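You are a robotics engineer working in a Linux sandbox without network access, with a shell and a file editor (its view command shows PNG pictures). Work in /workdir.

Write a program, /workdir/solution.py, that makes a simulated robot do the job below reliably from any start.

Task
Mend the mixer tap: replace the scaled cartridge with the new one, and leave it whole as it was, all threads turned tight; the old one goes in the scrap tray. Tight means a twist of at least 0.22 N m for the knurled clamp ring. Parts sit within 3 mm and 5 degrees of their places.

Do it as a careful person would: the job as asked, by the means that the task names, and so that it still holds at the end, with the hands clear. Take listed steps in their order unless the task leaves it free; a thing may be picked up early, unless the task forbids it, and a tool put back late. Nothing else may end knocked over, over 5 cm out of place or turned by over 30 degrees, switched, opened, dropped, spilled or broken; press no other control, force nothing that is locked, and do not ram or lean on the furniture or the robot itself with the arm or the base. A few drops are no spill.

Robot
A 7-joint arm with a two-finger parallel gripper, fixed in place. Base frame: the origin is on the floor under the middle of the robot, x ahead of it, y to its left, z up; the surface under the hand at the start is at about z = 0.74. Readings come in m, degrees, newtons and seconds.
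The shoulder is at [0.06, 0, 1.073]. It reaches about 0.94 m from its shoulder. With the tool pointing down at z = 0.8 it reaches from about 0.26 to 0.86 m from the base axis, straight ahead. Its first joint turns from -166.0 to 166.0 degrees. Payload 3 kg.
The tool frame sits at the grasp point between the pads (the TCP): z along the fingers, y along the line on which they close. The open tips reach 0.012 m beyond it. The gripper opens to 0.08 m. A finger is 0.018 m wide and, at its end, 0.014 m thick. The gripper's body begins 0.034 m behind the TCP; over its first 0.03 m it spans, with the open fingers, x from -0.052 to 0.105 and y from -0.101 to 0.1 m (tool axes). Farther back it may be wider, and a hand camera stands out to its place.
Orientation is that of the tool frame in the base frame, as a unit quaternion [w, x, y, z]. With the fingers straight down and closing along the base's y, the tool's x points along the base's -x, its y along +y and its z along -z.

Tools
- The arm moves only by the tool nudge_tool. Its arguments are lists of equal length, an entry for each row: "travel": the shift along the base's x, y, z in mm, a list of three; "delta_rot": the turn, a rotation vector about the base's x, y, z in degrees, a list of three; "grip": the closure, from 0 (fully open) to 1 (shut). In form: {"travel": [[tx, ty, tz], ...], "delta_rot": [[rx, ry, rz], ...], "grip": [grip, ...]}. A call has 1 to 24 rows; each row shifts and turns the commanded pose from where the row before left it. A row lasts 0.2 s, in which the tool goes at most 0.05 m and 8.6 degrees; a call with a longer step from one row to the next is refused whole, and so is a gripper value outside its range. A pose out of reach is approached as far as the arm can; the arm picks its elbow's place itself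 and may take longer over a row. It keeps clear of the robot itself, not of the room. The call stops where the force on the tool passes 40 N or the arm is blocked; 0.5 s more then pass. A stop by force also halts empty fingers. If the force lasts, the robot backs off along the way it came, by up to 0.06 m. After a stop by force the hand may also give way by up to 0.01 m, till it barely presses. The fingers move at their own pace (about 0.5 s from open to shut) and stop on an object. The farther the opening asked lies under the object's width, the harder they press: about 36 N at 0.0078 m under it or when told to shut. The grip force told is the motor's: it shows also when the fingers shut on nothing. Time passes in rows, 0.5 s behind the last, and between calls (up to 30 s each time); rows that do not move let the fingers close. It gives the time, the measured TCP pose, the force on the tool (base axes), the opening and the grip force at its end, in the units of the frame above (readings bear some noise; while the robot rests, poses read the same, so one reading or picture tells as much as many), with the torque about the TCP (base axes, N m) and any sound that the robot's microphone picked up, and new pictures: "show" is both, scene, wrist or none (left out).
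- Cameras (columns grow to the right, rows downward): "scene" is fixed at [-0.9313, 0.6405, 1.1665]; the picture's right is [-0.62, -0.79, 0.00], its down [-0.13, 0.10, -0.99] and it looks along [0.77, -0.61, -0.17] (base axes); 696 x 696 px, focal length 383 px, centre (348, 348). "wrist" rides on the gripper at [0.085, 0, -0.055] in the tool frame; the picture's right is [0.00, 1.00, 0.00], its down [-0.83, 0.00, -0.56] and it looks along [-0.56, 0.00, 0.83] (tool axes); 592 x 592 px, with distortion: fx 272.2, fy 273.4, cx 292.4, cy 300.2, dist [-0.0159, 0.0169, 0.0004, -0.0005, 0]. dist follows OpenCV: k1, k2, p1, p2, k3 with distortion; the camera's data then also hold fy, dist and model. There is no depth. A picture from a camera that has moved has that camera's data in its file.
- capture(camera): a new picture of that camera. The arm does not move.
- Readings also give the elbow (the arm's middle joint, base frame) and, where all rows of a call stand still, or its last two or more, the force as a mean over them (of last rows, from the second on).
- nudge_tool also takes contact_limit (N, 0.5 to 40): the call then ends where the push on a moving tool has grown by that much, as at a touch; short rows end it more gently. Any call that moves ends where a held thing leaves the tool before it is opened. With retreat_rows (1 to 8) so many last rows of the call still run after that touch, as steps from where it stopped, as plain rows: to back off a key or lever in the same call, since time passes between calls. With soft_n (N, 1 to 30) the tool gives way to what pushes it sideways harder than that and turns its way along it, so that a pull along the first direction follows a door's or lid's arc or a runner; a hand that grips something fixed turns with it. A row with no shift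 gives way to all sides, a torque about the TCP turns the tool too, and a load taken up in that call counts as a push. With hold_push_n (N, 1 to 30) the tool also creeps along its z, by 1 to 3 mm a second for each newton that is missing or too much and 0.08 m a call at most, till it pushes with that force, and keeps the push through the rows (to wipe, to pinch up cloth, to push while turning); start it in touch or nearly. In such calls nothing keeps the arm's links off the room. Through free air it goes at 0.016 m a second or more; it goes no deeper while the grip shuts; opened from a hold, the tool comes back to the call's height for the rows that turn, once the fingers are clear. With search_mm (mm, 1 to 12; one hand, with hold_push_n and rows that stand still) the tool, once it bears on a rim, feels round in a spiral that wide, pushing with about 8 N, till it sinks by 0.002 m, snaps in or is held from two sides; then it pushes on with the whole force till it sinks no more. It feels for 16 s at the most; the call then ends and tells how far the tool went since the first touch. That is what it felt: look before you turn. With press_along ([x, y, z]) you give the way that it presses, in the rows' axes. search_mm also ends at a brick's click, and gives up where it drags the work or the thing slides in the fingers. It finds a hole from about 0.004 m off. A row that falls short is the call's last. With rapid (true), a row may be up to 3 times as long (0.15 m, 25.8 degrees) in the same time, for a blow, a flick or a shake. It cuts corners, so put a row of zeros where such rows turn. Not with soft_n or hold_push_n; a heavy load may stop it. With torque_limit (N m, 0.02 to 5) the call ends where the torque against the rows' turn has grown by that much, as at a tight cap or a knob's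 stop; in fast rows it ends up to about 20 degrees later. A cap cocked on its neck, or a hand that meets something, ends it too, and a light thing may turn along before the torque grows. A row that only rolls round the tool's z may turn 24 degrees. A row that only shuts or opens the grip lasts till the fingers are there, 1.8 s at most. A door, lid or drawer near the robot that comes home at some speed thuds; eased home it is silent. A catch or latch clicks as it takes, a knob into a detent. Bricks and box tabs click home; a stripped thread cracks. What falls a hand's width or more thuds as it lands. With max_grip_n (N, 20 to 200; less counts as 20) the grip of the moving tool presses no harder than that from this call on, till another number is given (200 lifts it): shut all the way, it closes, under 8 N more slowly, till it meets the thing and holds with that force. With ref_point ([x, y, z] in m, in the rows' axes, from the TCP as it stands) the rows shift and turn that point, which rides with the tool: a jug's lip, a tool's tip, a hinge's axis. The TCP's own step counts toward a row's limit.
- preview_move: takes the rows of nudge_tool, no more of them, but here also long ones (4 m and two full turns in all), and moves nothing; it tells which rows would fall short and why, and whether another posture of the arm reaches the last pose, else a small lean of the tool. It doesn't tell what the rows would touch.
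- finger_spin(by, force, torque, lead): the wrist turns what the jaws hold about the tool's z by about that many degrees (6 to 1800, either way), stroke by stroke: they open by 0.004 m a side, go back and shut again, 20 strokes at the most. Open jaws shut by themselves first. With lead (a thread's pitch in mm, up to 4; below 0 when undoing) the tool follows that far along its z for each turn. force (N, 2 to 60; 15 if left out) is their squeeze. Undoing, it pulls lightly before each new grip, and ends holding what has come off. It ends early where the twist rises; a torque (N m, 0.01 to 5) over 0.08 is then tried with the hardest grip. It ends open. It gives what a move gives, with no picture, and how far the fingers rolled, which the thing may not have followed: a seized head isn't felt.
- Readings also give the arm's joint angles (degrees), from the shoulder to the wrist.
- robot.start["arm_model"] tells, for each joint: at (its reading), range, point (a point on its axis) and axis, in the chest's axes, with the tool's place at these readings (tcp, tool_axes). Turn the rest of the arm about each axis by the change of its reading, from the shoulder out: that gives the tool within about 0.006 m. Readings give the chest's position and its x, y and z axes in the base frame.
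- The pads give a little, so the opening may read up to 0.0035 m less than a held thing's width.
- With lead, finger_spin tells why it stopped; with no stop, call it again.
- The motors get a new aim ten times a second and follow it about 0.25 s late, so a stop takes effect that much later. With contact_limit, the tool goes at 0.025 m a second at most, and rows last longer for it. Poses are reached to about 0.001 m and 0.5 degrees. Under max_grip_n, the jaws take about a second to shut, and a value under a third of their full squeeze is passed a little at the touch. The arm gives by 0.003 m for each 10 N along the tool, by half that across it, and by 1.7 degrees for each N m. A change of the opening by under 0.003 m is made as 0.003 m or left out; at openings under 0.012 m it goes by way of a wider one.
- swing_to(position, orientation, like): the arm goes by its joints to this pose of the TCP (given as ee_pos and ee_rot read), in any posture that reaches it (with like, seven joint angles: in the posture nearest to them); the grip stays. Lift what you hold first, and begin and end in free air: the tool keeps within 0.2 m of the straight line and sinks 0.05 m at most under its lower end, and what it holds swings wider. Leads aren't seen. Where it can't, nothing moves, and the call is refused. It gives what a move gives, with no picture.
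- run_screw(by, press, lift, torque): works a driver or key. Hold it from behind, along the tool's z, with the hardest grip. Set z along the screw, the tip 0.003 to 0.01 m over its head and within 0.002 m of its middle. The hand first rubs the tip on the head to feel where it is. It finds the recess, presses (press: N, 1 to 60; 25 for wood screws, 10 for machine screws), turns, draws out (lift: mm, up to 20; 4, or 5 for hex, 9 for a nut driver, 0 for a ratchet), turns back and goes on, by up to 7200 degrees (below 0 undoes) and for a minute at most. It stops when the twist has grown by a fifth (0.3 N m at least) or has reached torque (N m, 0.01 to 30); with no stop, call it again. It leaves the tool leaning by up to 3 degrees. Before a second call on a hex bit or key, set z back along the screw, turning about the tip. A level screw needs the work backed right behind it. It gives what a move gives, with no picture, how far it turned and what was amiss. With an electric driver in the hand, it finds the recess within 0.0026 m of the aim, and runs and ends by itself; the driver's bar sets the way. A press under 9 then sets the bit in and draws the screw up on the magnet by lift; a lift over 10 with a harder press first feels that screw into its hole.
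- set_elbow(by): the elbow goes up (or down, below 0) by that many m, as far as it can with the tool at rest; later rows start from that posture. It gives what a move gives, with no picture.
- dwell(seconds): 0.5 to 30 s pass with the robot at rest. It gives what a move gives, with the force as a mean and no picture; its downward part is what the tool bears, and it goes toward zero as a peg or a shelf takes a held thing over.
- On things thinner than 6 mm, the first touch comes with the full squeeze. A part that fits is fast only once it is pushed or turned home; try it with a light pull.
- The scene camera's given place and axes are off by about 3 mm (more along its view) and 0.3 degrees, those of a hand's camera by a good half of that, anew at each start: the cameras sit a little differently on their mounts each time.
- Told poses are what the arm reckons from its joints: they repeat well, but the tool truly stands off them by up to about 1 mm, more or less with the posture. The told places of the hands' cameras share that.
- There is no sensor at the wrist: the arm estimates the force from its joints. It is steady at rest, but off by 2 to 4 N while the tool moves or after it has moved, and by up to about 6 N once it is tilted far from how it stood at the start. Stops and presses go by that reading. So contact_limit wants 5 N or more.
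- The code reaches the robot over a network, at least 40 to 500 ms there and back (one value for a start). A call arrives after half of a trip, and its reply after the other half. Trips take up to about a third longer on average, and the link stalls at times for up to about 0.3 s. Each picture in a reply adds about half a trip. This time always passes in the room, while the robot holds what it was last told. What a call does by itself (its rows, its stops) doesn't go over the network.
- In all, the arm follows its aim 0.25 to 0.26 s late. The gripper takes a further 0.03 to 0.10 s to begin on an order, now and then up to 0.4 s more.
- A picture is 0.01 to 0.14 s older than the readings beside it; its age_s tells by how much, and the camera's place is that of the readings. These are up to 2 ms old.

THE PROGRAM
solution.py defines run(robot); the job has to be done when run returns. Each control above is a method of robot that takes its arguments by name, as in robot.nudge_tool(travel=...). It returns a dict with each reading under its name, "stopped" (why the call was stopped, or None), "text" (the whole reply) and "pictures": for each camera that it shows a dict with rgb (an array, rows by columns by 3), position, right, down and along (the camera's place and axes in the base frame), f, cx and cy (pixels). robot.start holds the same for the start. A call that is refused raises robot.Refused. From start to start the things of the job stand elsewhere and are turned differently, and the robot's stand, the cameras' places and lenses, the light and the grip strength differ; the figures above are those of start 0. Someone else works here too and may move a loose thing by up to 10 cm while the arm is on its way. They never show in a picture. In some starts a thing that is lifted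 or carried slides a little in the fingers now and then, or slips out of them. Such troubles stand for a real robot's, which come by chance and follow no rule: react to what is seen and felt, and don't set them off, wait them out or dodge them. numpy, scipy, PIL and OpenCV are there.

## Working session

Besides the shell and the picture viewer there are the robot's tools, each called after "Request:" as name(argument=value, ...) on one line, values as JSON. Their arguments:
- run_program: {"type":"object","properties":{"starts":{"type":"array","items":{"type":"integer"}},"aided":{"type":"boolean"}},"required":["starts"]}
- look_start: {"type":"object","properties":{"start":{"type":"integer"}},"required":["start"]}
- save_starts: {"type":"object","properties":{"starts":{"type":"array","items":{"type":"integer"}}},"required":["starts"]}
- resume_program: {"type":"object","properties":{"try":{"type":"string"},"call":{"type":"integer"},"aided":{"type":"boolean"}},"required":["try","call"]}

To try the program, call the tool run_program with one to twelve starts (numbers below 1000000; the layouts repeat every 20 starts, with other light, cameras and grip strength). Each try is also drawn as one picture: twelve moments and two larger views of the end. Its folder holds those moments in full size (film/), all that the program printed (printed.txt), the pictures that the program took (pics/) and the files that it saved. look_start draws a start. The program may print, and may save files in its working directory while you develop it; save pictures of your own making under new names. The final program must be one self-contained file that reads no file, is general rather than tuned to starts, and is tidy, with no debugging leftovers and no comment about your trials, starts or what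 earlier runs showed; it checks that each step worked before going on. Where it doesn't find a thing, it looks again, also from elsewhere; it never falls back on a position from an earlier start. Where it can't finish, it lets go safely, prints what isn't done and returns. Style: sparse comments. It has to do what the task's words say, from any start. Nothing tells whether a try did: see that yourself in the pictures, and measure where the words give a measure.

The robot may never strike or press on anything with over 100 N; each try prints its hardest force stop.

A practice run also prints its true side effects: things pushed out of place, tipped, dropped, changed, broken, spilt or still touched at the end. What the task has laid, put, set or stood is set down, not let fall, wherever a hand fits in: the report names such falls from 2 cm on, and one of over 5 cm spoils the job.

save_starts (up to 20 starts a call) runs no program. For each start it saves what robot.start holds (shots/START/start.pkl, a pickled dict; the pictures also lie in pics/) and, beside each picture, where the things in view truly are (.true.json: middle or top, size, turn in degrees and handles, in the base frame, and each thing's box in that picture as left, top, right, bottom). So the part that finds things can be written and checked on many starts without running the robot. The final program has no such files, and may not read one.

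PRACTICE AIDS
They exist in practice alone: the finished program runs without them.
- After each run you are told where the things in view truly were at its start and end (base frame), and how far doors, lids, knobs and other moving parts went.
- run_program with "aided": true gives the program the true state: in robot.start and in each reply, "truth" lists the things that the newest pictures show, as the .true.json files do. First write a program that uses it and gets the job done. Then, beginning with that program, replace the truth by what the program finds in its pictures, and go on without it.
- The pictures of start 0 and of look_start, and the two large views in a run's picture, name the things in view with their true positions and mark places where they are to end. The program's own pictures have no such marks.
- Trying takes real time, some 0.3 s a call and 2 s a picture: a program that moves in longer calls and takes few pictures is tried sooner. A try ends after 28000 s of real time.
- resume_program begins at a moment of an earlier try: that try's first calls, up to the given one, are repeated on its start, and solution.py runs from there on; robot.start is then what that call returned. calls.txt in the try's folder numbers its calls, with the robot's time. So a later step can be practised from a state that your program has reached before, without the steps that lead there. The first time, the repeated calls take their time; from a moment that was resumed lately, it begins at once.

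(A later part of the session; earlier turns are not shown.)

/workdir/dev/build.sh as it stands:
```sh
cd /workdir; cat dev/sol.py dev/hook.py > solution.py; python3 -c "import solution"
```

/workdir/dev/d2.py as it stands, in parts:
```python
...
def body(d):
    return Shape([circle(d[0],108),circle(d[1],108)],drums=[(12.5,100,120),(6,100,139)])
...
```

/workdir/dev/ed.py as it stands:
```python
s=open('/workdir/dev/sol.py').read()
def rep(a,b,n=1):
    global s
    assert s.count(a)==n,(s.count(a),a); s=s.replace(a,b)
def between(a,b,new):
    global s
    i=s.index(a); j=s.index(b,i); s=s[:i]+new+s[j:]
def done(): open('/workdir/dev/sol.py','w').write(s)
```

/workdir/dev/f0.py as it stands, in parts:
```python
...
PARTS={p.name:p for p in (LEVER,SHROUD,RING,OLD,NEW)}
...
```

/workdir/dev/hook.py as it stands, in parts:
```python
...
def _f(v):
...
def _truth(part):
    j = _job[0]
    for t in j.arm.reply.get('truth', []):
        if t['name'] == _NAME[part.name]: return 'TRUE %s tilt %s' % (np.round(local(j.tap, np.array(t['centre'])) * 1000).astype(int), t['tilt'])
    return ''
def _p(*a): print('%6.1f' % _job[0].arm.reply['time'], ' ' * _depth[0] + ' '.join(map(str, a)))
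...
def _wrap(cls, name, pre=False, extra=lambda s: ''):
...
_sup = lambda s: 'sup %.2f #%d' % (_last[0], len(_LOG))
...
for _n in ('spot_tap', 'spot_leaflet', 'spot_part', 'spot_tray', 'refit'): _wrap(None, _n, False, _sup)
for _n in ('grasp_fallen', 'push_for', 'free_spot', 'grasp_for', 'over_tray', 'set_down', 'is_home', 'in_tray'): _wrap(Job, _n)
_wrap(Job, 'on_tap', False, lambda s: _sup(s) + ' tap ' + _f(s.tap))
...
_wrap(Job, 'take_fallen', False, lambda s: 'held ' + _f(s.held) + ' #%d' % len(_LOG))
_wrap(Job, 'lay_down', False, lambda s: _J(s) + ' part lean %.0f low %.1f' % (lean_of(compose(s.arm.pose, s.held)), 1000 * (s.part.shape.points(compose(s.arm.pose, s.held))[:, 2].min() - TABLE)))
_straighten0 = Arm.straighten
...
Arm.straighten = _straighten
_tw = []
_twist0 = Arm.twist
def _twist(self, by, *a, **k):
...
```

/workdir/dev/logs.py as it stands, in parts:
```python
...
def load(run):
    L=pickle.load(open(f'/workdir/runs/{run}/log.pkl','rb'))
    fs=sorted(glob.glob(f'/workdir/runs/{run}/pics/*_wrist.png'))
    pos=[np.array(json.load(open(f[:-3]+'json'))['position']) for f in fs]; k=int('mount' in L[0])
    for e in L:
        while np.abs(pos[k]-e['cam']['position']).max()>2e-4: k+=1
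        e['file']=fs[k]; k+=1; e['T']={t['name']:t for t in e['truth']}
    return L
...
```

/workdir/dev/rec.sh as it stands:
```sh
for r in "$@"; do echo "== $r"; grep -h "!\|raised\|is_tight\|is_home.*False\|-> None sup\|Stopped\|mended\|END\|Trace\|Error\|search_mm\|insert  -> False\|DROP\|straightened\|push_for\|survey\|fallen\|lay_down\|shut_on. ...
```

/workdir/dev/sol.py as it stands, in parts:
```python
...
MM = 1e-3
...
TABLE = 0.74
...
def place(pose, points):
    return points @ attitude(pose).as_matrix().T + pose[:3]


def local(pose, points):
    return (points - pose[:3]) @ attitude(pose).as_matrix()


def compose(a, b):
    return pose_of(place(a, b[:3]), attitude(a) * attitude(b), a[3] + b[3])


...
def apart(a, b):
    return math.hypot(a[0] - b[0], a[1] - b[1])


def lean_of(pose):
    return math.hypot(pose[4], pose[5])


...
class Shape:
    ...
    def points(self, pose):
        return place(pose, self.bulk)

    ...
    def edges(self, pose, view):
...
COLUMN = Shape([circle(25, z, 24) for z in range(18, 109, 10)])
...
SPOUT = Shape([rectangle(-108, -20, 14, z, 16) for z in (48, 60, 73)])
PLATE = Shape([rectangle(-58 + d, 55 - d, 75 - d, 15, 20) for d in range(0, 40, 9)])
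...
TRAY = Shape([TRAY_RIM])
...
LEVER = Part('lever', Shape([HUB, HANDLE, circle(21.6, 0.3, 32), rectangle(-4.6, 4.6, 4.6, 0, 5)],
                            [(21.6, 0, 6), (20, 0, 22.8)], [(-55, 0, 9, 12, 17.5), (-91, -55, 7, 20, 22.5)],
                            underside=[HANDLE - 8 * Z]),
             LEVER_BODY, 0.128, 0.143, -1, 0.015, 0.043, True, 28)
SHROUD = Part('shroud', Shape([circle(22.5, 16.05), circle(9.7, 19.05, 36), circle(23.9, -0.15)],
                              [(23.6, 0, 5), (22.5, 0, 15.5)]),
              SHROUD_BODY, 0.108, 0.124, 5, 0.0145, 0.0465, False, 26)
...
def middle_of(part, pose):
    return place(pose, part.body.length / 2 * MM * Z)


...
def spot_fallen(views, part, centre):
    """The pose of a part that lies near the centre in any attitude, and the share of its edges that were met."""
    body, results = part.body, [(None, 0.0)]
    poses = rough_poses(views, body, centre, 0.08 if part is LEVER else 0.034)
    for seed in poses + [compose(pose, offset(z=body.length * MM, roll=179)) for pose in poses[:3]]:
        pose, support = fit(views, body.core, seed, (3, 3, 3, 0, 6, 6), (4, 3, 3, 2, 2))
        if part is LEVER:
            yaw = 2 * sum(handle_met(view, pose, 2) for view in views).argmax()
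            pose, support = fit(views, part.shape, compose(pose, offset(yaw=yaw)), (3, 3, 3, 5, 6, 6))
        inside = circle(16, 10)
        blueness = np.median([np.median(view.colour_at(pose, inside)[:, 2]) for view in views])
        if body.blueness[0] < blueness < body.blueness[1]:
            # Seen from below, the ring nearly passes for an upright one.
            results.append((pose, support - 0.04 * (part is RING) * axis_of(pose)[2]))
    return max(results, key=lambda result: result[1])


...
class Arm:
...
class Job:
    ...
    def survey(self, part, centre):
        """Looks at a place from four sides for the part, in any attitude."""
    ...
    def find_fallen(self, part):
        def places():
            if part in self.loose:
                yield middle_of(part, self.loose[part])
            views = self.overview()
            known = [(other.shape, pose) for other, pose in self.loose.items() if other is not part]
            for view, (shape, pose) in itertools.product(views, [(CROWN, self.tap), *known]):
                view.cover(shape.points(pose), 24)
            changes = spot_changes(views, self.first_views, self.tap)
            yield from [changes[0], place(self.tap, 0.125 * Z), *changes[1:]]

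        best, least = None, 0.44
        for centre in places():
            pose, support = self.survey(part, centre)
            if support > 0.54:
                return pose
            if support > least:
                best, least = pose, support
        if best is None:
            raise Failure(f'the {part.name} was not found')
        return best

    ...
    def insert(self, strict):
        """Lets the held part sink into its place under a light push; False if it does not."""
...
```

```bash
cd /workdir/dev; cat > g6.py <<'EOF'
from f0 import *
S=sum((pickle.load(open(f'/tmp/S{k}.pkl','rb')) for k in (0,1)),[])
rows=[]
for c in S:
    part=PARTS[c['part']]; q=c['q']
    if q is None: continue
    ok=False
    if c['t']:
        m=place(q,np.array([-35*(part is LEVER),0,15 if part is LEVER else part.body.length/2])*MM)
        ok=np.linalg.norm(m-c['t']['centre'])<0.007 and abs(lean_of(q)-c['t']['tilt'])<12
    own=part.shape.points(q); gap=(own[:,2].min()-TABLE)*1000
    obs=np.vstack([s.points(p) for s,p in ((PLATE,c['tap']),(SPOUT,c['tap']),(COLUMN,c['tap']),(TRAY,c['tray']))])
    near=cKDTree(obs).query(own)[0].min()*1000
    rows.append((bool(ok),part.name,c['s'],gap,near,local(c['tap'],middle_of(part,q))*1000,lean_of(q),c['run'],c['n'],c['t'] and c['t']['tilt']))
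for r in sorted(rows,key=lambda r:(r[0],-r[2])):
    if r[0] and (r[2]<0.6 or abs(r[3])>3) or not r[0] and r[2]>0.3: print(r[0],'%-13s sup %.2f gap %5.1f near %4.0f'%r[1:5],np.round(r[5]).astype(int),'lean %.0f'%r[6],*r[7:])
print(sum(r[0] for r in rows),len(rows))
EOF
python3 g6.py
```

```text
False old cartridge sup 0.49 gap -29.7 near  115 [-191  102    2] lean 1 023_start32 86 0
False shroud        sup 0.48 gap -14.6 near    3 [  56 -316    8] lean 98 023_start22 93 180
False new cartridge sup 0.38 gap   3.2 near  139 [-77 245  19] lean 94 022_start21 88 90
False shroud        sup 0.37 gap   8.6 near    1 [  26 -275   34] lean 64 023_start33 147 90
False old cartridge sup 0.35 gap -21.5 near   75 [-210  -26   11] lean 153 023_start30 54 90
False shroud        sup 0.35 gap  -4.0 near  173 [-288  -51   19] lean 103 023_start22 89 180
False new cartridge sup 0.34 gap   1.8 near  187 [  7 280  37] lean 44 023_start23 63 114
False lever         sup 0.33 gap  -6.3 near    1 [-59   4  78] lean 120 023_start25 21 66
False shroud        sup 0.33 gap  -2.6 near  173 [-289   24   20] lean 101 023_start22 81 180
False shroud        sup 0.32 gap  98.1 near    2 [ -2  -4 121] lean 93 023_start22 85 180
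False shroud        sup 0.32 gap   6.6 near  174 [-291  -35   29] lean 101 023_start22 97 180
False shroud        sup 0.32 gap -12.9 near  136 [-269 -182   10] lean 101 023_start33 74 180
False shroud        sup 0.31 gap  13.9 near  118 [-251 -138   37] lean 111 023_start33 199 90
False shroud        sup 0.31 gap  -4.0 near  173 [-288   54   19] lean 100 023_start33 105 180
False shroud        sup 0.30 gap  -7.5 near  122 [-144  179   17] lean 86 023_start33 64 90
False shroud        sup 0.30 gap  -5.7 near  197 [-288 -414   18] lean 105 023_start33 151 90
True new cartridge sup 0.65 gap   4.3 near  173 [-126  269   23] lean 90 023_start26 71 87
True new cartridge sup 0.65 gap   4.3 near  173 [-127  268   23] lean 91 023_start26 66 87
True old cartridge sup 0.61 gap  93.9 near    5 [ -7  -2 129] lean 21 022_start21 67 20
True old cartridge sup 0.60 gap  91.7 near    3 [ -9 -11 126] lean 45 023_start32 51 45
True lever         sup 0.60 gap  67.9 near    5 [-21  -2 148] lean 65 023_start25 25 66
True old cartridge sup 0.60 gap  90.8 near    5 [ -2  -5 126] lean 13 023_start31 47 11
True old cartridge sup 0.59 gap  16.9 near    3 [ -4 -74  34] lean 92 023_start28 44 90
True old cartridge sup 0.59 gap   0.8 near   99 [-223   16   17] lean 92 023_start30 78 90
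True shroud        sup 0.59 gap  -0.7 near  116 [-243  -23    9] lean 179 023_start33 127 180
True shroud        sup 0.59 gap  -0.3 near   11 [ -36 -125    9] lean 179 023_start33 80 180
True shroud        sup 0.59 gap  -0.7 near   43 [-186 -208    9] lean 179 023_start33 109 180
True old cartridge sup 0.59 gap   2.2 near   24 [-205 -224   34] lean 0 023_start30 84 0
True shroud        sup 0.59 gap  -0.4 near   86 [-231 -207    9] lean 179 023_start33 115 180
True shroud        sup 0.58 gap   0.2 near   84 [-229 -208   10] lean 180 023_start33 166 180
True lever         sup 0.58 gap  -1.5 near   64 [-208  111   21] lean 93 023_start31 107 90
True shroud        sup 0.58 gap  68.2 near    1 [-65   4  78] lean 176 022_start20 108 176
True old cartridge sup 0.57 gap   3.7 near   57 [-181  -34   20] lean 92 023_start30 60 90
True lever         sup 0.57 gap  -4.7 near  199 [-221  211   21] lean 91 023_start27 97 90
True lever         sup 0.56 gap  -1.4 near   64 [-207  112   21] lean 95 023_start31 112 90
True shroud        sup 0.56 gap   0.1 near   95 [-229 -259   10] lean 180 023_start33 86 180
True lever         sup 0.55 gap  -1.0 near   64 [-208  111   21] lean 89 023_start31 117 90
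True old cartridge sup 0.55 gap   1.8 near   16 [-195 -226   18] lean 94 023_start30 72 90
True old cartridge sup 0.54 gap   1.3 near   13 [  19 -201   18] lean 94 023_start30 43 90
True lever         sup 0.54 gap   0.7 near   35 [-176 -117   21] lean 91 022_start21 34 90
True old cartridge sup 0.54 gap   0.9 near   85 [-218   13   18] lean 92 023_start30 49 90
True shroud        sup 0.53 gap  -0.0 near   70 [-250 -136   10] lean 178 023_start25 53 180
True old cartridge sup 0.52 gap   2.0 near   17 [-195 -227   19] lean 94 023_start30 66 90
True shroud        sup 0.47 gap   0.5 near   83 [-230 -148   24] lean 89 023_start33 194 90
True shroud        sup 0.47 gap   1.1 near   83 [-230 -148   25] lean 89 023_start33 205 90
True shroud        sup 0.46 gap   0.2 near   76 [-201 -244   24] lean 89 023_start33 133 90
True shroud        sup 0.46 gap   0.2 near   76 [-201 -244   24] lean 90 023_start33 139 90
True shroud        sup 0.46 gap   0.7 near   72 [-222 -180   24] lean 90 023_start33 60 90
True shroud        sup 0.46 gap   0.8 near   83 [-230 -148   25] lean 88 023_start33 213 90
True shroud        sup 0.45 gap   1.1 near   83 [-230 -148   25] lean 89 023_start33 221 90
True shroud        sup 0.44 gap   0.7 near   84 [-230 -148   25] lean 89 023_start33 186 90
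True shroud        sup 0.44 gap   1.1 near   84 [-230 -148   25] lean 89 023_start33 172 90
True shroud        sup 0.43 gap   0.7 near   72 [-222 -180   24] lean 90 023_start33 52 90
True shroud        sup 0.42 gap   1.1 near   84 [-230 -148   25] lean 89 023_start33 178 90
True shroud        sup 0.41 gap  -1.1 near   72 [-221 -180   23] lean 88 023_start33 46 90
95 126
```

```bash
cd /workdir; python3 - <<'EOF'
import sys; sys.path.insert(0,'dev')
from ed import *
rep("""        if body.blueness[0] < blueness < body.blueness[1]:
""","""        if body.blueness[0] < blueness < body.blueness[1] and part.shape.points(pose)[:, 2].min() > TABLE - 0.007:
""")
rep("""        best, least = None, 0.44
        for centre in places():
            pose, support = self.survey(part, centre)
            if support > 0.54:
                return pose
            if support > least:
                best, least = pose, support
""","""        best, least = None, 0.41
        for centre in places():
            pose, support = self.survey(part, centre)
            # On its side, the shroud mirrors the bench and shows fewer edges.
            if support > 0.53 or support > 0.39 and part is SHROUD and abs(lean_of(pose) - 90) < 8:
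                return pose
            if support > least:
                best, least = pose, support
""")
done()
s=open('dev/hook.py').read()
s=s.replace("'is_home', 'in_tray')","'is_home', 'scrapped', 'comes_off')")
s=s.replace("_wrap(Job, 'lay_down'","_wrap(Job, 'measure_fallen', False, lambda s: _f(s.held) + _sup(s) + ' lean %.0f ' % lean_of(compose(s.arm.pose, s.held)) + _truth(s.part))\n_wrap(Job, 'lay_down'")
s=s.replace("_tw = []\n","""_follow0 = Arm.follow
def _follow(self, way):
    if _job[0].part: _p('follow', ' '.join('%.0f' % (1000 * (h[2] - TABLE)) for h in way), 'far %.0f turn %.0f' % (1000 * apart(way[0], way[-1]), way[-1][3] - way[0][3]))
    return _follow0(self, way)
Arm.follow = _follow
_tw = []
""")
open('dev/hook.py','w').write(s)
EOF
sh dev/build.sh; python3 -m pyflakes dev/sol.py 2>&1 | head; sed -i 's/\\|survey\\|fallen/\\|survey\\|comes_off\\|fallen/' dev/rec.sh
```

```text
python3.13: No module named pyflakes
```

Request:
run_program(starts=[20,21,22,23,24,25,28,30,32,33,34,35], aided=true)

```text
start 20: the program ran to its end; ended at 1664 s after 728 calls; force stops 0; side effects: none; picture: runs/024_start20/film.png
truly, at the start (base frame, m): new cartridge middle [0.387, 0.384, 0.774], turned 45.0 degrees; mixer shroud middle [0.652, 0.32, 0.858], turned -45.0 degrees; mixer lever middle [0.627, 0.295, 0.883], turned -45.0 degrees; scrap tray top [0.807, 0.099, 0.744], turned -54.0 degrees; spare parts tray middle [0.479, 0.482, 0.745], turned -42.0 degrees
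truly, at the end (base frame, m): mixer shroud middle [0.652, 0.32, 0.858], turned -42.0 degrees; mixer lever middle [0.628, 0.295, 0.883], turned -44.0 degrees; scaled cartridge middle [0.784, 0.095, 0.778], turned -83.0 degrees; scrap tray top [0.808, 0.099, 0.744], turned -54.0 degrees; mixer tap body middle [0.633, 0.301, 0.794], turned -45.0 degrees; mixer tap leaflet middle [0.782, 0.511, 0.873], turned -61.0 degrees; spare parts tray middle [0.479, 0.482, 0.745], turned -42.0 degrees; scrap tray middle [0.808, 0.099, 0.755], turned -54.0 degrees

start 21: the program ran to its end; ended at 554 s after 295 calls; force stops 0; side effects: none; picture: runs/024_start21/film.png
truly, at the start (base frame, m): new cartridge middle [0.057, 0.608, 0.778], turned -30.0 degrees; mixer shroud middle [0.285, 0.687, 0.858], turned 0.0 degrees; mixer lever middle [0.285, 0.652, 0.883], turned 0.0 degrees; scrap tray top [0.506, 0.678, 0.744], turned -25.0 degrees
truly, at the end (base frame, m): mixer shroud middle [0.285, 0.687, 0.858], turned -1.0 degrees; mixer lever middle [0.285, 0.652, 0.883], turned -1.0 degrees; scaled cartridge middle [0.496, 0.657, 0.778], turned -34.0 degrees; scrap tray top [0.506, 0.678, 0.744], turned -25.0 degrees; mixer tap body middle [0.285, 0.66, 0.794], turned 0.0 degrees; mixer tap leaflet middle [0.248, 0.914, 0.873], turned 8.0 degrees; scrap tray middle [0.506, 0.678, 0.755], turned -25.0 degrees; spare parts tray middle [0.024, 0.606, 0.745], turned -11.0 degrees

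start 22: the program ran to its end; ended at 526 s after 296 calls; force stops 0; side effects: none; picture: runs/024_start22/film.png
truly, at the start (base frame, m): new cartridge middle [0.434, 0.491, 0.778], turned -156.0 degrees; mixer shroud middle [0.617, 0.355, 0.858], turned -45.0 degrees; mixer lever middle [0.592, 0.33, 0.883], turned -45.0 degrees; scrap tray top [0.777, 0.141, 0.744], turned -14.0 degrees
truly, at the end (base frame, m): mixer shroud middle [0.617, 0.355, 0.858], turned -43.0 degrees; mixer lever middle [0.592, 0.33, 0.883], turned -46.0 degrees; scaled cartridge middle [0.753, 0.133, 0.778], turned -79.0 degrees; scrap tray top [0.777, 0.141, 0.744], turned -14.0 degrees; mixer tap body middle [0.598, 0.336, 0.794], turned -46.0 degrees; mixer tap leaflet middle [0.746, 0.551, 0.873], turned -55.0 degrees; spare parts tray middle [0.407, 0.497, 0.745], turned -64.0 degrees; scrap tray middle [0.777, 0.141, 0.755], turned -14.0 degrees

start 23: the program ran to its end; ended at 519 s after 309 calls; force stops 0; side effects: none; picture: runs/024_start23/film.png
truly, at the start (base frame, m): new cartridge middle [0.435, 0.377, 0.778], turned 116.0 degrees; mixer shroud middle [0.652, 0.249, 0.858], turned -45.0 degrees; mixer lever middle [0.627, 0.224, 0.883], turned -45.0 degrees; scrap tray top [0.8, 0.04, 0.744], turned -21.0 degrees; spare parts tray middle [0.422, 0.347, 0.745], turned -70.0 degrees
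truly, at the end (base frame, m): mixer shroud middle [0.652, 0.249, 0.858], turned -42.0 degrees; mixer lever middle [0.627, 0.224, 0.883], turned -45.0 degrees; scaled cartridge middle [0.777, 0.037, 0.778], turned -92.0 degrees; scrap tray top [0.8, 0.04, 0.744], turned -21.0 degrees; mixer tap body middle [0.633, 0.23, 0.794], turned -45.0 degrees; mixer tap leaflet middle [0.857, 0.376, 0.873], turned -47.0 degrees; spare parts tray middle [0.422, 0.347, 0.745], turned -70.0 degrees; scrap tray middle [0.8, 0.04, 0.755], turned -21.0 degrees

start 24: the program ran to its end; ended at 521 s after 303 calls; force stops 0; side effects: none; picture: runs/024_start24/film.png
truly, at the start (base frame, m): new cartridge middle [0.025, 0.396, 0.774], turned 131.0 degrees; mixer shroud middle [0.335, 0.537, 0.858], turned 0.0 degrees; mixer lever middle [0.335, 0.502, 0.883], turned 0.0 degrees; scrap tray top [0.582, 0.482, 0.744], turned -28.0 degrees; spare parts tray middle [0.073, 0.506, 0.745], turned 17.0 degrees; mixer tap body middle [0.335, 0.51, 0.794], turned 0.0 degrees
truly, at the end (base frame, m): mixer shroud middle [0.335, 0.537, 0.858], turned -1.0 degrees; mixer lever middle [0.335, 0.502, 0.883], turned -1.0 degrees; scaled cartridge middle [0.564, 0.465, 0.778], turned -48.0 degrees; scrap tray top [0.582, 0.482, 0.744], turned -28.0 degrees; mixer tap body middle [0.335, 0.511, 0.794], turned -1.0 degrees; mixer tap leaflet middle [0.39, 0.749, 0.873], turned 6.0 degrees; scrap tray middle [0.582, 0.482, 0.755], turned -28.0 degrees; spare parts tray middle [0.073, 0.506, 0.745], turned 17.0 degrees

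start 25: the program ran to its end; ended at 457 s after 288 calls; force stops 0; side effects: none; picture: runs/024_start25/film.png
truly, at the start (base frame, m): new cartridge middle [0.363, -0.316, 0.778], turned 166.0 degrees; mixer shroud middle [0.214, -0.617, 0.858], turned -135.0 degrees; mixer lever middle [0.189, -0.592, 0.883], turned -135.0 degrees; scrap tray top [0.004, -0.722, 0.744], turned -110.0 degrees
truly, at the end (base frame, m): mixer shroud middle [0.214, -0.617, 0.858], turned -139.0 degrees; mixer lever middle [0.189, -0.592, 0.883], turned -135.0 degrees; scaled cartridge middle [0.004, -0.695, 0.778], turned 175.0 degrees; scrap tray top [0.004, -0.722, 0.744], turned -110.0 degrees; mixer tap body middle [0.195, -0.598, 0.794], turned -135.0 degrees; mixer tap leaflet middle [0.364, -0.783, 0.873], turned -143.0 degrees; scrap tray middle [0.004, -0.722, 0.755], turned -110.0 degrees; spare parts tray middle [0.327, -0.344, 0.745], turned -159.0 degrees

start 28: the program ran to its end; ended at 497 s after 280 calls; force stops 0; side effects: none; picture: runs/024_start28/film.png
truly, at the start (base frame, m): new cartridge middle [0.419, 0.322, 0.778], turned -156.0 degrees; mixer shroud middle [0.652, 0.178, 0.858], turned -45.0 degrees; mixer lever middle [0.627, 0.153, 0.883], turned -45.0 degrees; scrap tray top [0.786, -0.058, 0.744], turned -21.0 degrees; spare parts tray middle [0.458, 0.344, 0.745], turned -35.0 degrees; mixer tap body middle [0.633, 0.159, 0.794], turned -45.0 degrees
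truly, at the end (base frame, m): mixer shroud middle [0.652, 0.178, 0.858], turned -43.0 degrees; mixer lever middle [0.626, 0.155, 0.883], turned -49.0 degrees; scaled cartridge middle [0.756, -0.057, 0.778], turned -95.0 degrees; scrap tray top [0.786, -0.058, 0.744], turned -21.0 degrees; mixer tap body middle [0.633, 0.16, 0.794], turned -45.0 degrees; mixer tap leaflet middle [0.818, 0.342, 0.873], turned -36.0 degrees; spare parts tray middle [0.458, 0.344, 0.745], turned -35.0 degrees; scrap tray middle [0.786, -0.058, 0.755], turned -21.0 degrees

start 30: the program ran to its end; ended at 579 s after 307 calls; force stops 0; side effects: none; picture: runs/024_start30/film.png
truly, at the start (base frame, m): new cartridge middle [0.404, 0.336, 0.778], turned 136.0 degrees; mixer shroud middle [0.652, 0.178, 0.858], turned -45.0 degrees; mixer lever middle [0.627, 0.153, 0.883], turned -45.0 degrees; scrap tray top [0.771, -0.085, 0.744], turned -58.0 degrees; yellow pyjama top middle [0.367, 0.656, 0.775], its own corners (two of the hem, then the upper outer ends) [[0.315, 0.606, 0.742], [0.355, 0.648, 0.741], [0.459, 0.621, 0.744], [0.278, 0.655, 0.741]], the middle of its top edge [0.451, 0.712, 0.742], 19% lying open
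truly, at the end (base frame, m): mixer shroud middle [0.652, 0.178, 0.858], turned -48.0 degrees; mixer lever middle [0.627, 0.154, 0.883], turned -45.0 degrees; scaled cartridge middle [0.746, -0.082, 0.778], turned -97.0 degrees; scrap tray top [0.771, -0.085, 0.744], turned -58.0 degrees; mixer tap body middle [0.633, 0.16, 0.794], turned -45.0 degrees; mixer tap leaflet middle [0.844, 0.283, 0.873], turned -43.0 degrees; spare parts tray middle [0.421, 0.299, 0.745], turned -54.0 degrees; scrap tray middle [0.771, -0.085, 0.755], turned -58.0 degrees

start 32: the program ran to its end; ended at 499 s after 311 calls; force stops 0; side effects: none; picture: runs/024_start32/film.png
truly, at the start (base frame, m): new cartridge middle [0.506, 0.415, 0.778], turned 136.0 degrees; mixer shroud middle [0.723, 0.249, 0.858], turned -45.0 degrees; mixer lever middle [0.698, 0.224, 0.883], turned -45.0 degrees; scrap tray top [0.871, 0.081, 0.744], turned -29.0 degrees
truly, at the end (base frame, m): mixer shroud middle [0.723, 0.249, 0.858], turned -44.0 degrees; mixer lever middle [0.698, 0.225, 0.883], turned -45.0 degrees; scaled cartridge middle [0.844, 0.08, 0.778], turned -87.0 degrees; scrap tray top [0.871, 0.081, 0.744], turned -29.0 degrees; mixer tap body middle [0.704, 0.23, 0.794], turned -45.0 degrees; mixer tap leaflet middle [0.889, 0.393, 0.873], turned -44.0 degrees; scrap tray middle [0.871, 0.081, 0.755], turned -29.0 degrees; spare parts tray middle [0.537, 0.425, 0.745], turned -25.0 degrees

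start 33: the program ran to its end; ended at 567 s after 348 calls; force stops 0; side effects: none; picture: runs/024_start33/film.png
truly, at the start (base frame, m): new cartridge middle [0.323, 0.461, 0.774], turned -16.0 degrees; mixer shroud middle [0.617, 0.284, 0.858], turned -45.0 degrees; mixer lever middle [0.592, 0.26, 0.883], turned -45.0 degrees; scrap tray top [0.749, 0.091, 0.744], turned -34.0 degrees; spare parts tray middle [0.368, 0.375, 0.745], turned -41.0 degrees
truly, at the end (base frame, m): mixer shroud middle [0.617, 0.284, 0.858], turned -48.0 degrees; mixer lever middle [0.592, 0.26, 0.883], turned -45.0 degrees; scaled cartridge middle [0.723, 0.089, 0.778], turned -82.0 degrees; scrap tray top [0.749, 0.091, 0.744], turned -34.0 degrees; mixer tap body middle [0.598, 0.266, 0.794], turned -46.0 degrees; mixer tap leaflet middle [0.793, 0.429, 0.873], turned -56.0 degrees; scrap tray middle [0.749, 0.091, 0.755], turned -34.0 degrees; spare parts tray middle [0.368, 0.375, 0.745], turned -41.0 degrees

start 34: the program ran to its end; ended at 500 s after 322 calls; force stops 0; side effects: bt old was dropped, not set down; picture: runs/024_start34/film.png
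truly, at the start (base frame, m): new cartridge middle [0.495, 0.338, 0.778], turned 48.0 degrees; mixer shroud middle [0.687, 0.214, 0.858], turned -45.0 degrees; mixer lever middle [0.663, 0.189, 0.883], turned -45.0 degrees; scrap tray top [0.816, -0.016, 0.744], turned -12.0 degrees; mixer tap body middle [0.669, 0.195, 0.794], turned -45.0 degrees; spare parts tray middle [0.504, 0.384, 0.745], turned -54.0 degrees
truly, at the end (base frame, m): mixer shroud middle [0.687, 0.211, 0.858], turned -44.0 degrees; mixer lever middle [0.661, 0.187, 0.883], turned -47.0 degrees; scaled cartridge middle [0.788, -0.03, 0.762], turned -172.0 degrees; scrap tray top [0.816, -0.016, 0.744], turned -12.0 degrees; mixer tap body middle [0.667, 0.193, 0.794], turned -47.0 degrees; mixer tap leaflet middle [0.888, 0.351, 0.873], turned -27.0 degrees; spare parts tray middle [0.504, 0.384, 0.745], turned -54.0 degrees; scrap tray middle [0.816, -0.016, 0.755], turned -12.0 degrees

start 35: the program ran to its end; ended at 472 s after 283 calls; force stops 0; side effects: none; picture: runs/024_start35/film.png
truly, at the start (base frame, m): new cartridge middle [0.36, 0.34, 0.774], turned 173.0 degrees; mixer shroud middle [0.617, 0.284, 0.858], turned -45.0 degrees; mixer lever middle [0.592, 0.26, 0.883], turned -45.0 degrees; scrap tray top [0.749, 0.037, 0.744], turned -73.0 degrees; spare parts tray middle [0.425, 0.443, 0.745], turned -31.0 degrees
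truly, at the end (base frame, m): mixer shroud middle [0.617, 0.284, 0.858], turned -61.0 degrees; mixer lever middle [0.592, 0.26, 0.883], turned -46.0 degrees; scaled cartridge middle [0.725, 0.034, 0.778], turned -87.0 degrees; scrap tray top [0.749, 0.037, 0.744], turned -73.0 degrees; mixer tap body middle [0.598, 0.266, 0.794], turned -46.0 degrees; mixer tap leaflet middle [0.753, 0.459, 0.873], turned -47.0 degrees; spare parts tray middle [0.425, 0.443, 0.745], turned -31.0 degrees; scrap tray middle [0.749, 0.037, 0.755], turned -73.0 degrees
```

```bash
cd /workdir; sh dev/rec.sh 024_start34 024_start20 024_start28 | grep -v comes_off
```

```text
== 024_start34
  53.3   ! stopped in row 4: the held thing left the tool; the commanded pose is  None  [687.3 213.8 905.2 y44.8 0.0 -0.0] [-2.1, 0.6, -0.3]
  53.3  take_off raised Lost() w 0.0
 215.6   ! stopped in row 8: the held thing left the tool; the commanded pose is  thud  [791.8 -17.0 927.9 y-1.3 -0.1 0.0] [-1.2, 0.9, -1.1]
 215.6  scrap raised Lost() w 0.0
 220.4  on_tap old cartridge -> None sup 0.23 #36 tap [687.2 213.1 739.9 y44.8 0.0 0.0]
 245.2   survey old cartridge at [ -90 -225   15] -> [-100 -244   22] lean 92 sup 0.64 #42 TRUE [-100 -243   22] tilt 90
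 308.7   refit clamp ring [519.6 81.6 745.4 y0.0 0.0 0.0] -> None sup 0.03 #56
 406.9   ! stopped in row 18: the torque grew by the amount asked; the commanded  None  [688.6 211.0 860.8 y6.5 -0.2 -0.1] [-3.0, -2.7, 0.1]
 413.2   is_tight  -> True [0.6, 0.47, 0.37, 0.37, 0.13, 0.08, 0.32, 0.74]
The tap is mended.
END t=500 pics=90
== 024_start20
  56.2   ! stopped in row 7: the held thing left the tool; the commanded pose is  thud  [632.7 219.3 865.1 y17.6 0.2 0.0] [1.0, 1.5, -0.2]
  56.2   set_down raised Lost() w 0.0
  56.2  park raised Lost() w 0.0
  64.2  on_tap lever -> None sup 0.16 #16 tap [652.1 319.3 740.2 y44.9 0.0 0.0]
  87.0   survey lever at [-115  -35   15] -> [-65 -63  28] lean 26 sup 0.73 #22 TRUE [-94 -48  15] tilt 26
 106.8    grasp_fallen lever [654.5 232.7 757.0 y20.1 19.2 -17.8] list0 -> ([650.6 223.8 777.8 y344.6 33.5 23.1] 0.0430) 
 118.6    shut_on 0.0430 -> None w 0.0431 gf 27.8 J [16.6, 49.4, -6.2, 90.3, 45.9, 67.9, -1.3] hand [650.3 223.9 777.6 y-15.4 33.6 23.2] lean 41 F [-0.1, 0.8, 0.6]
 121.3    measure_fallen  -> None [11.9 -0.0 -19.7 y44.6 -1.3 -44.4]sup 0.80 #24 lean 26 TRUE [-97 -70  47] tilt 27
 121.3    take_fallen lever [650.6 223.8 777.8 y344.6 33.5 23.1] 0.0430 -> None held [11.9 -0.0 -19.7 y44.6 -1.3 -44.4] #24
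 125.3    ! stopped in row 1: the held thing left the tool; the commanded pose is  None  [665.7 202.6 815.8 y-15.4 33.3 22.8] [-0.7, 0.7, 0.1]
 125.3    lay_down raised Lost() w 0.0
 146.6   survey lever at [-65 -63  28] -> [-124 -119   13] lean 173 sup 0.61 #28 TRUE [-135  -85   12] tilt 177
 166.8    grasp_fallen lever [649.6 147.2 765.4 y178.7 -43.4 -167.6] list1 -> ([648.2 144.5 765.4 y420.0 35.0 -11.9] 0.0430) 
 177.0    shut_on 0.0430 -> None w 0.0428 gf 27.9 J [8.3, 38.3, 2.4, 114.6, 77.3, 31.0, -120.2] hand [648.4 144.1 765.7 y60.2 34.8 -11.9] lean 37 F [1.3, 1.6, -1.1]
 179.7    measure_fallen  -> None [1.8 0.7 -2.4 y281.4 15.5 -141.6]sup 0.86 #30 lean 177 TRUE [-156  -97   43] tilt 177
 179.7    take_fallen lever [648.2 144.5 765.4 y420.0 35.0 -11.9] 0.0430 -> None held [1.8 0.7 -2.4 y281.4 15.5 -141.6] #30
 188.8    measure_fallen  -> None [0.1 0.9 0.2 y280.9 15.4 -146.4]sup 0.76 #31 lean 95 TRUE [-171 -147   40] tilt 91
 192.6    ! stopped in row 9: the force on the tool changed by as much as was aske None  [608.7 65.9 763.3 y-70.8 51.7 24.1] [-0.5, 1.2, 0.8]
 192.6    lay_down view -> None J [6.0, 50.6, -15.5, 96.9, 56.6, 84.6, 29.4] hand [608.7 65.9 763.3 y-70.8 51.7 24.1] lean 57 F [-0.5, 1.2, 0.8] part lean 90 low 1.7
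 215.7   survey lever at [-205 -138   23] -> [-200 -137   22] lean 85 sup 0.52 #35 TRUE [-167 -146   17] tilt 88
 255.8   survey lever at [-195 -135   15] -> [-201 -137   22] lean 89 sup 0.52 #41 TRUE [-167 -146   17] tilt 88
 291.1   survey lever at [  0   0 125] -> [  0   1 111] lean 174 sup 0.39 #45 TRUE [-167 -146   17] tilt 88
 323.6   survey lever at [-155 -150   15] -> [-201 -138   22] lean 88 sup 0.55 #49 TRUE [-167 -146   17] tilt 88
 342.3    grasp_fallen lever [612.0 69.2 761.6 y209.0 -80.9 -35.5] list0 -> ([607.1 80.2 761.9 y383.2 14.5 -29.4] 0.0240) 
 350.8    shut_on 0.0240 -> None w 0.0245 gf 28.3 J [31.9, 35.9, -19.0, 122.9, 125.5, 18.4, -126.3] hand [606.2 81.4 762.0 y23.3 14.8 -29.3] lean 33 F [1.1, -0.3, 0.2]
 353.5    measure_fallen  -> None [0.4 -12.8 -0.4 y217.2 -90.7 1.4]sup 0.64 #51 lean 88 TRUE [-188 -141   50] tilt 88
 353.5    take_fallen lever [607.1 80.2 761.9 y383.2 14.5 -29.4] 0.0240 -> None held [0.4 -12.8 -0.4 y217.2 -90.7 1.4] #51
 361.0    measure_fallen  -> None [0.4 -11.7 0.4 y228.5 -89.8 -0.6]sup 0.69 #52 lean 45 TRUE [-198  -21   50] tilt 45
 364.4    lay_down view -> None J [26.7, 42.5, -20.3, 104.4, 33.3, 80.4, -79.3] hand [538.7 135.4 784.5 y66.3 16.5 40.8] lean 44 F [0.9, -0.5, 0.1] part lean 46 low -2.2
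 388.1   survey lever at [-210  -50   45] -> [-253   -6   18] lean 20 sup 0.34 #56 TRUE [-224   14   12] tilt 177
 427.1   survey lever at [-200   25   15] -> [-253   -5   13] lean 174 sup 0.60 #62 TRUE [-224   14   12] tilt 177
 447.1    grasp_fallen lever [476.5 135.9 764.9 y448.5 -173.3 19.2] list0 -> ([475.2 139.7 764.4 y827.7 -43.9 -16.8] 0.0430) 
 458.3    shut_on 0.0430 -> None w 0.0434 gf 27.8 J [76.2, 38.0, -42.0, 137.9, -38.6, 33.2, -33.6] hand [476.3 139.3 764.5 y107.5 -43.6 -16.8] lean 47 F [1.7, 2.8, 1.2]
 461.0    measure_fallen  -> None [-2.1 -0.1 -4.4 y386.8 4.3 129.0]sup 0.72 #64 lean 175 TRUE [-212   43   39] tilt 178
 461.0    take_fallen lever [475.2 139.7 764.4 y827.7 -43.9 -16.8] 0.0430 -> None held [-2.1 -0.1 -4.4 y386.8 4.3 129.0] #64
 470.1    measure_fallen  -> None [2.5 -0.4 -5.0 y386.1 5.2 129.3]sup 0.75 #65 lean 92 TRUE [-191 -138   75] tilt 94
 473.6    lay_down view -> None J [-29.0, 46.2, 17.6, 128.5, -68.9, -24.6, -4.9] hand [589.2 79.5 765.5 y56.7 29.4 -25.3] lean 39 F [0.5, 0.7, 2.2] part lean 91 low 1.6
 480.1   ! None None OUT OF REACH [572.7 60.4 1021.2 y56.6 29.4 -25.5] [0.8, 0.9, -1.7]
 480.9   ! None None OUT OF REACH [571.5 60.5 1021.7 y55.7 28.9 -25.5] [0.7, -0.3, -1.1]
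 485.8   straightened [-30.7, 21.3, 18.7, 122.1, -121.6, -32.8, 60.0] -> [8.6, -15.2, -1.9, 127.9, -0.5, 67.6, 0.5] 
 501.7   survey lever at [-197 -123   23] -> [-201 -141   21] lean 83 sup 0.52 #69 TRUE [-208 -174   17] tilt 88
 543.2   survey lever at [-200 -140   15] -> [-201 -141   22] lean 82 sup 0.52 #75 TRUE [-208 -174   17] tilt 88
 580.0   survey lever at [  0   0 125] -> [  0   1 111] lean 176 sup 0.40 #79 TRUE [-208 -174   17] tilt 88
 612.2   survey lever at [-205 -175   15] -> [-202 -141   21] lean 87 sup 0.54 #83 TRUE [-208 -174   17] tilt 88
 631.6    grasp_fallen lever [598.2 70.8 760.7 y127.1 -46.1 74.2] list0 -> ([608.4 77.2 761.2 y121.0 -30.1 -21.3] 0.0240) 
 641.5    shut_on 0.0240 -> None w 0.0245 gf 28.0 J [13.8, 34.0, -1.5, 123.0, -80.0, 33.2, -35.2] hand [607.9 77.1 762.0 y121.1 -29.9 -21.7] lean 37 F [1.5, 2.3, 1.9]
 644.2    measure_fallen  -> None [2.1 11.6 -2.8 y43.2 91.0 1.8]sup 0.57 #85 lean 89 TRUE [-203 -151   48] tilt 87
 644.2    take_fallen lever [608.4 77.2 761.2 y121.0 -30.1 -21.3] 0.0240 -> None held [2.1 11.6 -2.8 y43.2 91.0 1.8] #85
 651.8    measure_fallen  -> None [4.0 10.4 -3.3 y42.4 90.4 0.5]sup 0.73 #86 lean 45 TRUE [-210  -73   50] tilt 45
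 655.2    lay_down view -> None J [23.5, 26.8, -0.7, 132.8, -99.1, 36.8, 64.4] hand [551.8 149.1 784.8 y50.9 -25.7 -36.2] lean 44 F [1.3, 2.2, 1.6] part lean 46 low -1.0
 678.4   survey lever at [-187  -53   44] -> [-157 -114   13] lean 174 sup 0.60 #90 TRUE [-190 -125   12] tilt 177
 698.4    grasp_fallen lever [622.4 129.1 764.9 y236.9 151.9 -85.5] list0 -> ([622.2 128.8 760.9 y395.2 16.8 -28.4] 0.0430) 
 708.8    shut_on 0.0430 -> None w 0.0434 gf 28.8 J [15.5, 37.5, 1.8, 115.3, 127.6, 8.1, -144.4] hand [621.8 129.0 759.7 y34.9 16.7 -28.5] lean 33 F [0.8, 1.3, -3.0]
 711.5    measure_fallen  -> None [2.8 -0.6 4.6 y146.7 -4.3 -144.2]sup 0.66 #92 lean 177 TRUE [-210 -120   47] tilt 177
 711.5    take_fallen lever [622.2 128.8 760.9 y395.2 16.8 -28.4] 0.0430 -> None held [2.8 -0.6 4.6 y146.7 -4.3 -144.2] #92
 720.0    measure_fallen  -> None [3.6 -0.3 5.3 y153.3 4.9 -150.5]sup 0.62 #93 lean 97 TRUE [-230  -39   70] tilt 91
 723.4    lay_down view -> None J [2.6, 46.1, -1.8, 104.5, 43.1, 81.8, 16.5] hand [537.2 136.0 765.0 y-43.6 45.3 39.9] lean 60 F [-1.7, 1.7, -3.0] part lean 90 low 2.9
 747.3   survey lever at [-211  -43   24] -> [-222  -15   13] lean 178 sup 0.57 #97 TRUE [-256  -16   11] tilt 178
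 767.2    grasp_fallen lever [505.7 152.3 764.7 y305.5 177.3 -10.9] list0 -> ([505.7 152.1 760.7 y452.4 35.6 1.7] 0.0430) 
 778.4    shut_on 0.0430 -> None w 0.0431 gf 27.7 J [22.7, 28.2, -9.9, 134.5, 78.7, 40.3, -150.6] hand [504.9 151.8 760.3 y92.4 35.5 1.8] lean 36 F [-0.2, 1.5, -0.4]
 781.1    measure_fallen  -> None [3.1 0.0 3.4 y224.0 -1.4 -142.3]sup 0.77 #99 lean 178 TRUE [-271  -34   44] tilt 178
 781.1    take_fallen lever [505.7 152.1 760.7 y452.4 35.6 1.7] 0.0430 -> None held [3.1 0.0 3.4 y224.0 -1.4 -142.3] #99
 790.1    measure_fallen  -> None [3.7 0.0 2.7 y216.4 -12.0 -149.6]sup 0.63 #100 lean 98 TRUE [-228 -244   67] tilt 92
 791.8    ! None None OUT OF REACH [662.3 12.3 782.9 y157.2 -25.2 -45.5] [2.1, 2.9, -1.1]
 792.9    ! None None OUT OF REACH [662.7 14.7 779.6 y156.8 -26.1 -46.6] [2.3, 3.0, -1.4]
 792.9    lay_down view -> None J [84.9, 99.1, -64.0, 116.2, 129.2, 19.1, -208.1] hand [662.7 14.7 779.6 y156.8 -26.1 -46.6] lean 53 F [2.3, 3.0, -1.4] part lean 97 low 15.7
 810.8   straightened [95.1, 79.3, -80.6, 133.2, 104.1, 23.5, -205.0] -> [4.0, -15.4, -0.9, 128.2, -0.3, 67.1, 0.2] 
 826.9   survey lever at [-206 -231   37] -> [-221 -243   21] lean 89 sup 0.51 #104 TRUE [-255 -239   15] tilt 90
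 866.8   survey lever at [-220 -245   15] -> [-221 -243   22] lean 91 sup 0.53 #110 TRUE [-255 -239   15] tilt 90
 886.0    grasp_fallen lever [660.7 1.9 762.0 y40.5 76.8 48.0] list0 -> ([667.1 -8.3 761.9 y32.2 -17.3 28.7] 0.0240) 
 895.1    shut_on 0.0240 -> None w 0.0245 gf 28.3 J [-13.2, 56.7, 22.5, 80.3, -33.2, 81.2, -11.6] hand [667.0 -9.2 761.6 y32.3 -17.4 29.0] lean 34 F [1.0, 2.9, 1.3]
 897.9    measure_fallen  -> None [2.8 11.2 -0.8 y43.0 89.3 1.1]sup 0.59 #112 lean 90 TRUE [-233 -242   48] tilt 90
 897.9    take_fallen lever [667.1 -8.3 761.9 y32.2 -17.3 28.7] 0.0240 -> None held [2.8 11.2 -0.8 y43.0 89.3 1.1] #112
 905.2    measure_fallen  -> None [3.3 10.9 -2.9 y43.5 90.7 1.9]sup 0.66 #113 lean 46 TRUE [-211 -121   50] tilt 45
 908.5    lay_down view -> None J [3.6, 28.8, 14.7, 130.9, -110.4, 43.4, 74.5] hand [586.5 115.0 790.7 y42.1 -26.2 -40.3] lean 48 F [2.2, 2.9, -0.9] part lean 44 low -0.3
 918.4   straightened [3.0, 0.2, 17.7, 141.8, -83.8, 37.2, 49.4] -> [14.7, -15.4, -0.1, 128.2, 0.2, 67.1, -0.2] 
 934.4   survey lever at [-187 -101   50] -> [-159 -163   18] lean 24 sup 0.40 #117 TRUE [-192 -175   12] tilt 177
 973.0   survey lever at [-175 -160   15] -> [-159 -163   14] lean 175 sup 0.65 #123 TRUE [-192 -175   12] tilt 177
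 992.6    grasp_fallen lever [655.7 92.2 765.7 y164.9 74.4 -157.8] list0 -> ([652.6 90.1 757.9 y395.2 19.6 -26.0] 0.0430) 
1003.4    shut_on 0.0430 -> None w 0.0437 gf 27.9 J [-16.5, 45.2, 31.2, 110.6, 105.3, -3.4, -139.9] hand [652.2 89.9 757.3 y35.1 19.5 -26.0] lean 33 F [0.0, 2.6, -0.1]
1006.1    measure_fallen  -> None [7.2 -1.0 4.2 y156.5 9.3 -143.8]sup 0.69 #125 lean 177 TRUE [-213 -172   46] tilt 177
1006.1    take_fallen lever [652.6 90.1 757.9 y395.2 19.6 -26.0] 0.0430 -> None held [7.2 -1.0 4.2 y156.5 9.3 -143.8] #125
1015.7    measure_fallen  -> None [5.7 0.3 3.7 y158.1 11.5 -144.0]sup 0.69 #126 lean 91 TRUE [-198   38   73] tilt 91
1019.1    ! stopped in row 8: the force on the tool changed by as much as was aske None  [468.3 208.3 765.6 y110.0 -49.3 -23.1] [0.8, 3.4, 2.8]
1019.1    lay_down view -> None J [114.9, 75.8, -60.1, 130.7, 28.1, 41.7, -75.0] hand [468.3 208.3 765.6 y110.0 -49.3 -23.1] lean 55 F [0.8, 3.4, 2.8] part lean 90 low 1.6
1034.2   straightened [130.8, 65.9, -86.6, 134.5, 15.1, 58.5, -82.7] -> [30.6, -15.2, 0.4, 128.0, 0.3, 67.5, -0.2] 
1050.3   survey lever at [-210   46   23] -> [-193   41   23] lean 92 sup 0.54 #130 TRUE [-159   51   17] tilt 90
1070.6    grasp_fallen lever [475.9 217.1 763.3 y236.7 39.1 83.2] list0 -> ([486.4 210.8 767.7 y64.6 14.3 -4.6] 0.0240) 
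1078.5    shut_on 0.0240 -> None w 0.0245 gf 27.5 J [28.1, 25.8, 3.5, 138.9, 63.6, 8.8, -95.8] hand [487.0 211.2 768.6 y64.5 14.0 -4.9] lean 15 F [0.9, 1.4, 0.3]
1081.2    measure_fallen  -> None [-0.6 11.6 -7.3 y158.4 89.6 2.0]sup 0.58 #132 lean 91 TRUE [-170   45   54] tilt 92
1081.2    take_fallen lever [486.4 210.8 767.7 y64.6 14.3 -4.6] 0.0240 -> None held [-0.6 11.6 -7.3 y158.4 89.6 2.0] #132
1090.9    measure_fallen  -> None [1.1 11.4 -9.0 y158.1 91.3 1.5]sup 0.56 #133 lean 48 TRUE [-231  -96   53] tilt 47
1093.9    lay_down view -> None J [38.1, 55.7, -30.1, 85.0, 16.7, 98.7, 46.3] hand [557.8 120.2 795.9 y-44.8 -15.7 50.1] lean 53 F [1.0, 3.0, 0.3] part lean 47 low -1.5
1115.0   survey lever at [-215  -72   50] -> [-272 -107   31] lean 63 sup 0.21 #137 TRUE [-296  -68   10] tilt 180
1152.7   survey lever at [-265  -65   15] -> [-262  -62   13] lean 179 sup 0.62 #143 TRUE [-296  -68   10] tilt 180
1171.1    grasp_fallen lever [510.1 90.4 764.7 y106.5 -28.5 -177.1] list0 -> ([510.0 90.4 760.7 y415.5 -34.5 24.5] 0.0430) 
1182.0    shut_on 0.0430 -> None w 0.0431 gf 28.1 J [149.9, -56.9, -126.6, 112.5, -60.7, 90.0, 3.9] hand [510.6 88.8 760.9 y55.9 -34.7 24.2] lean 42 F [1.2, 2.1, 1.6]
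1184.7    measure_fallen  -> None [-2.3 -0.5 2.2 y179.6 1.2 138.4]sup 0.73 #145 lean 179 TRUE [-270  -62   39] tilt 180
1184.7    take_fallen lever [510.0 90.4 760.7 y415.5 -34.5 24.5] 0.0430 -> None held [-2.3 -0.5 2.2 y179.6 1.2 138.4] #145
1193.5    measure_fallen  -> None [3.5 -0.2 0.3 y178.8 2.3 137.8]sup 0.72 #146 lean 89 TRUE [-180 -116   79] tilt 90
1197.0    ! stopped in row 8: the force on the tool changed by as much as was aske None  [603.0 93.5 831.3 y51.6 43.6 -21.8] [-0.2, 2.6, -0.8]
1197.0    lay_down view -> None J [102.6, -80.4, -115.8, 130.7, -74.1, 17.7, -19.4] hand [603.0 93.5 831.3 y51.6 43.6 -21.8] lean 49 F [-0.2, 2.6, -0.8] part lean 90 low 2.3
1209.1   straightened [89.7, -76.2, -97.1, 138.6, -61.2, 30.3, -21.0] -> [7.6, -15.4, -0.2, 128.3, -0.5, 67.1, 0.4] 
1225.1   survey lever at [-180 -123   94] -> [-241 -137   71] lean 117 sup 0.24 #150 TRUE [-211 -138   15] tilt 0
1260.8   survey lever at [-190 -115   15] -> [-233 -164   12] lean 2 sup 0.74 #156 TRUE [-211 -138   15] tilt 0
1551.6   ! stopped in row 3: the torque grew by the amount asked; the commanded p None  [650.3 319.3 861.7 y190.4 -0.1 -0.2] [-1.5, 2.1, 0.7]
1557.7   is_tight  -> False [0.04, 0.13, 0.05, -0.02, 0.04, 0.11, -0.01, -0.03]
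1566.1   ! stopped in row 13: the torque grew by the amount asked; the commanded  None  [651.6 319.0 861.0 y101.9 0.4 0.1] [-1.7, -0.8, 2.8]
1572.2   is_tight  -> True [0.14, 0.14, 0.26, 0.57, 0.78, 0.49, 0.34, 0.2]
The tap is mended.
END t=1664 pics=215
== 024_start28
 387.0   ! stopped in row 18: the torque grew by the amount asked; the commanded  None  [651.3 178.5 862.3 y-3.3 0.2 -0.1] [-0.1, 1.4, -1.8]
 394.6   is_tight  -> True [0.72, 0.49, 0.52, 0.31, 0.1, 0.16, 0.6, 0.39]
The tap is mended.
END t=497 pics=75
```

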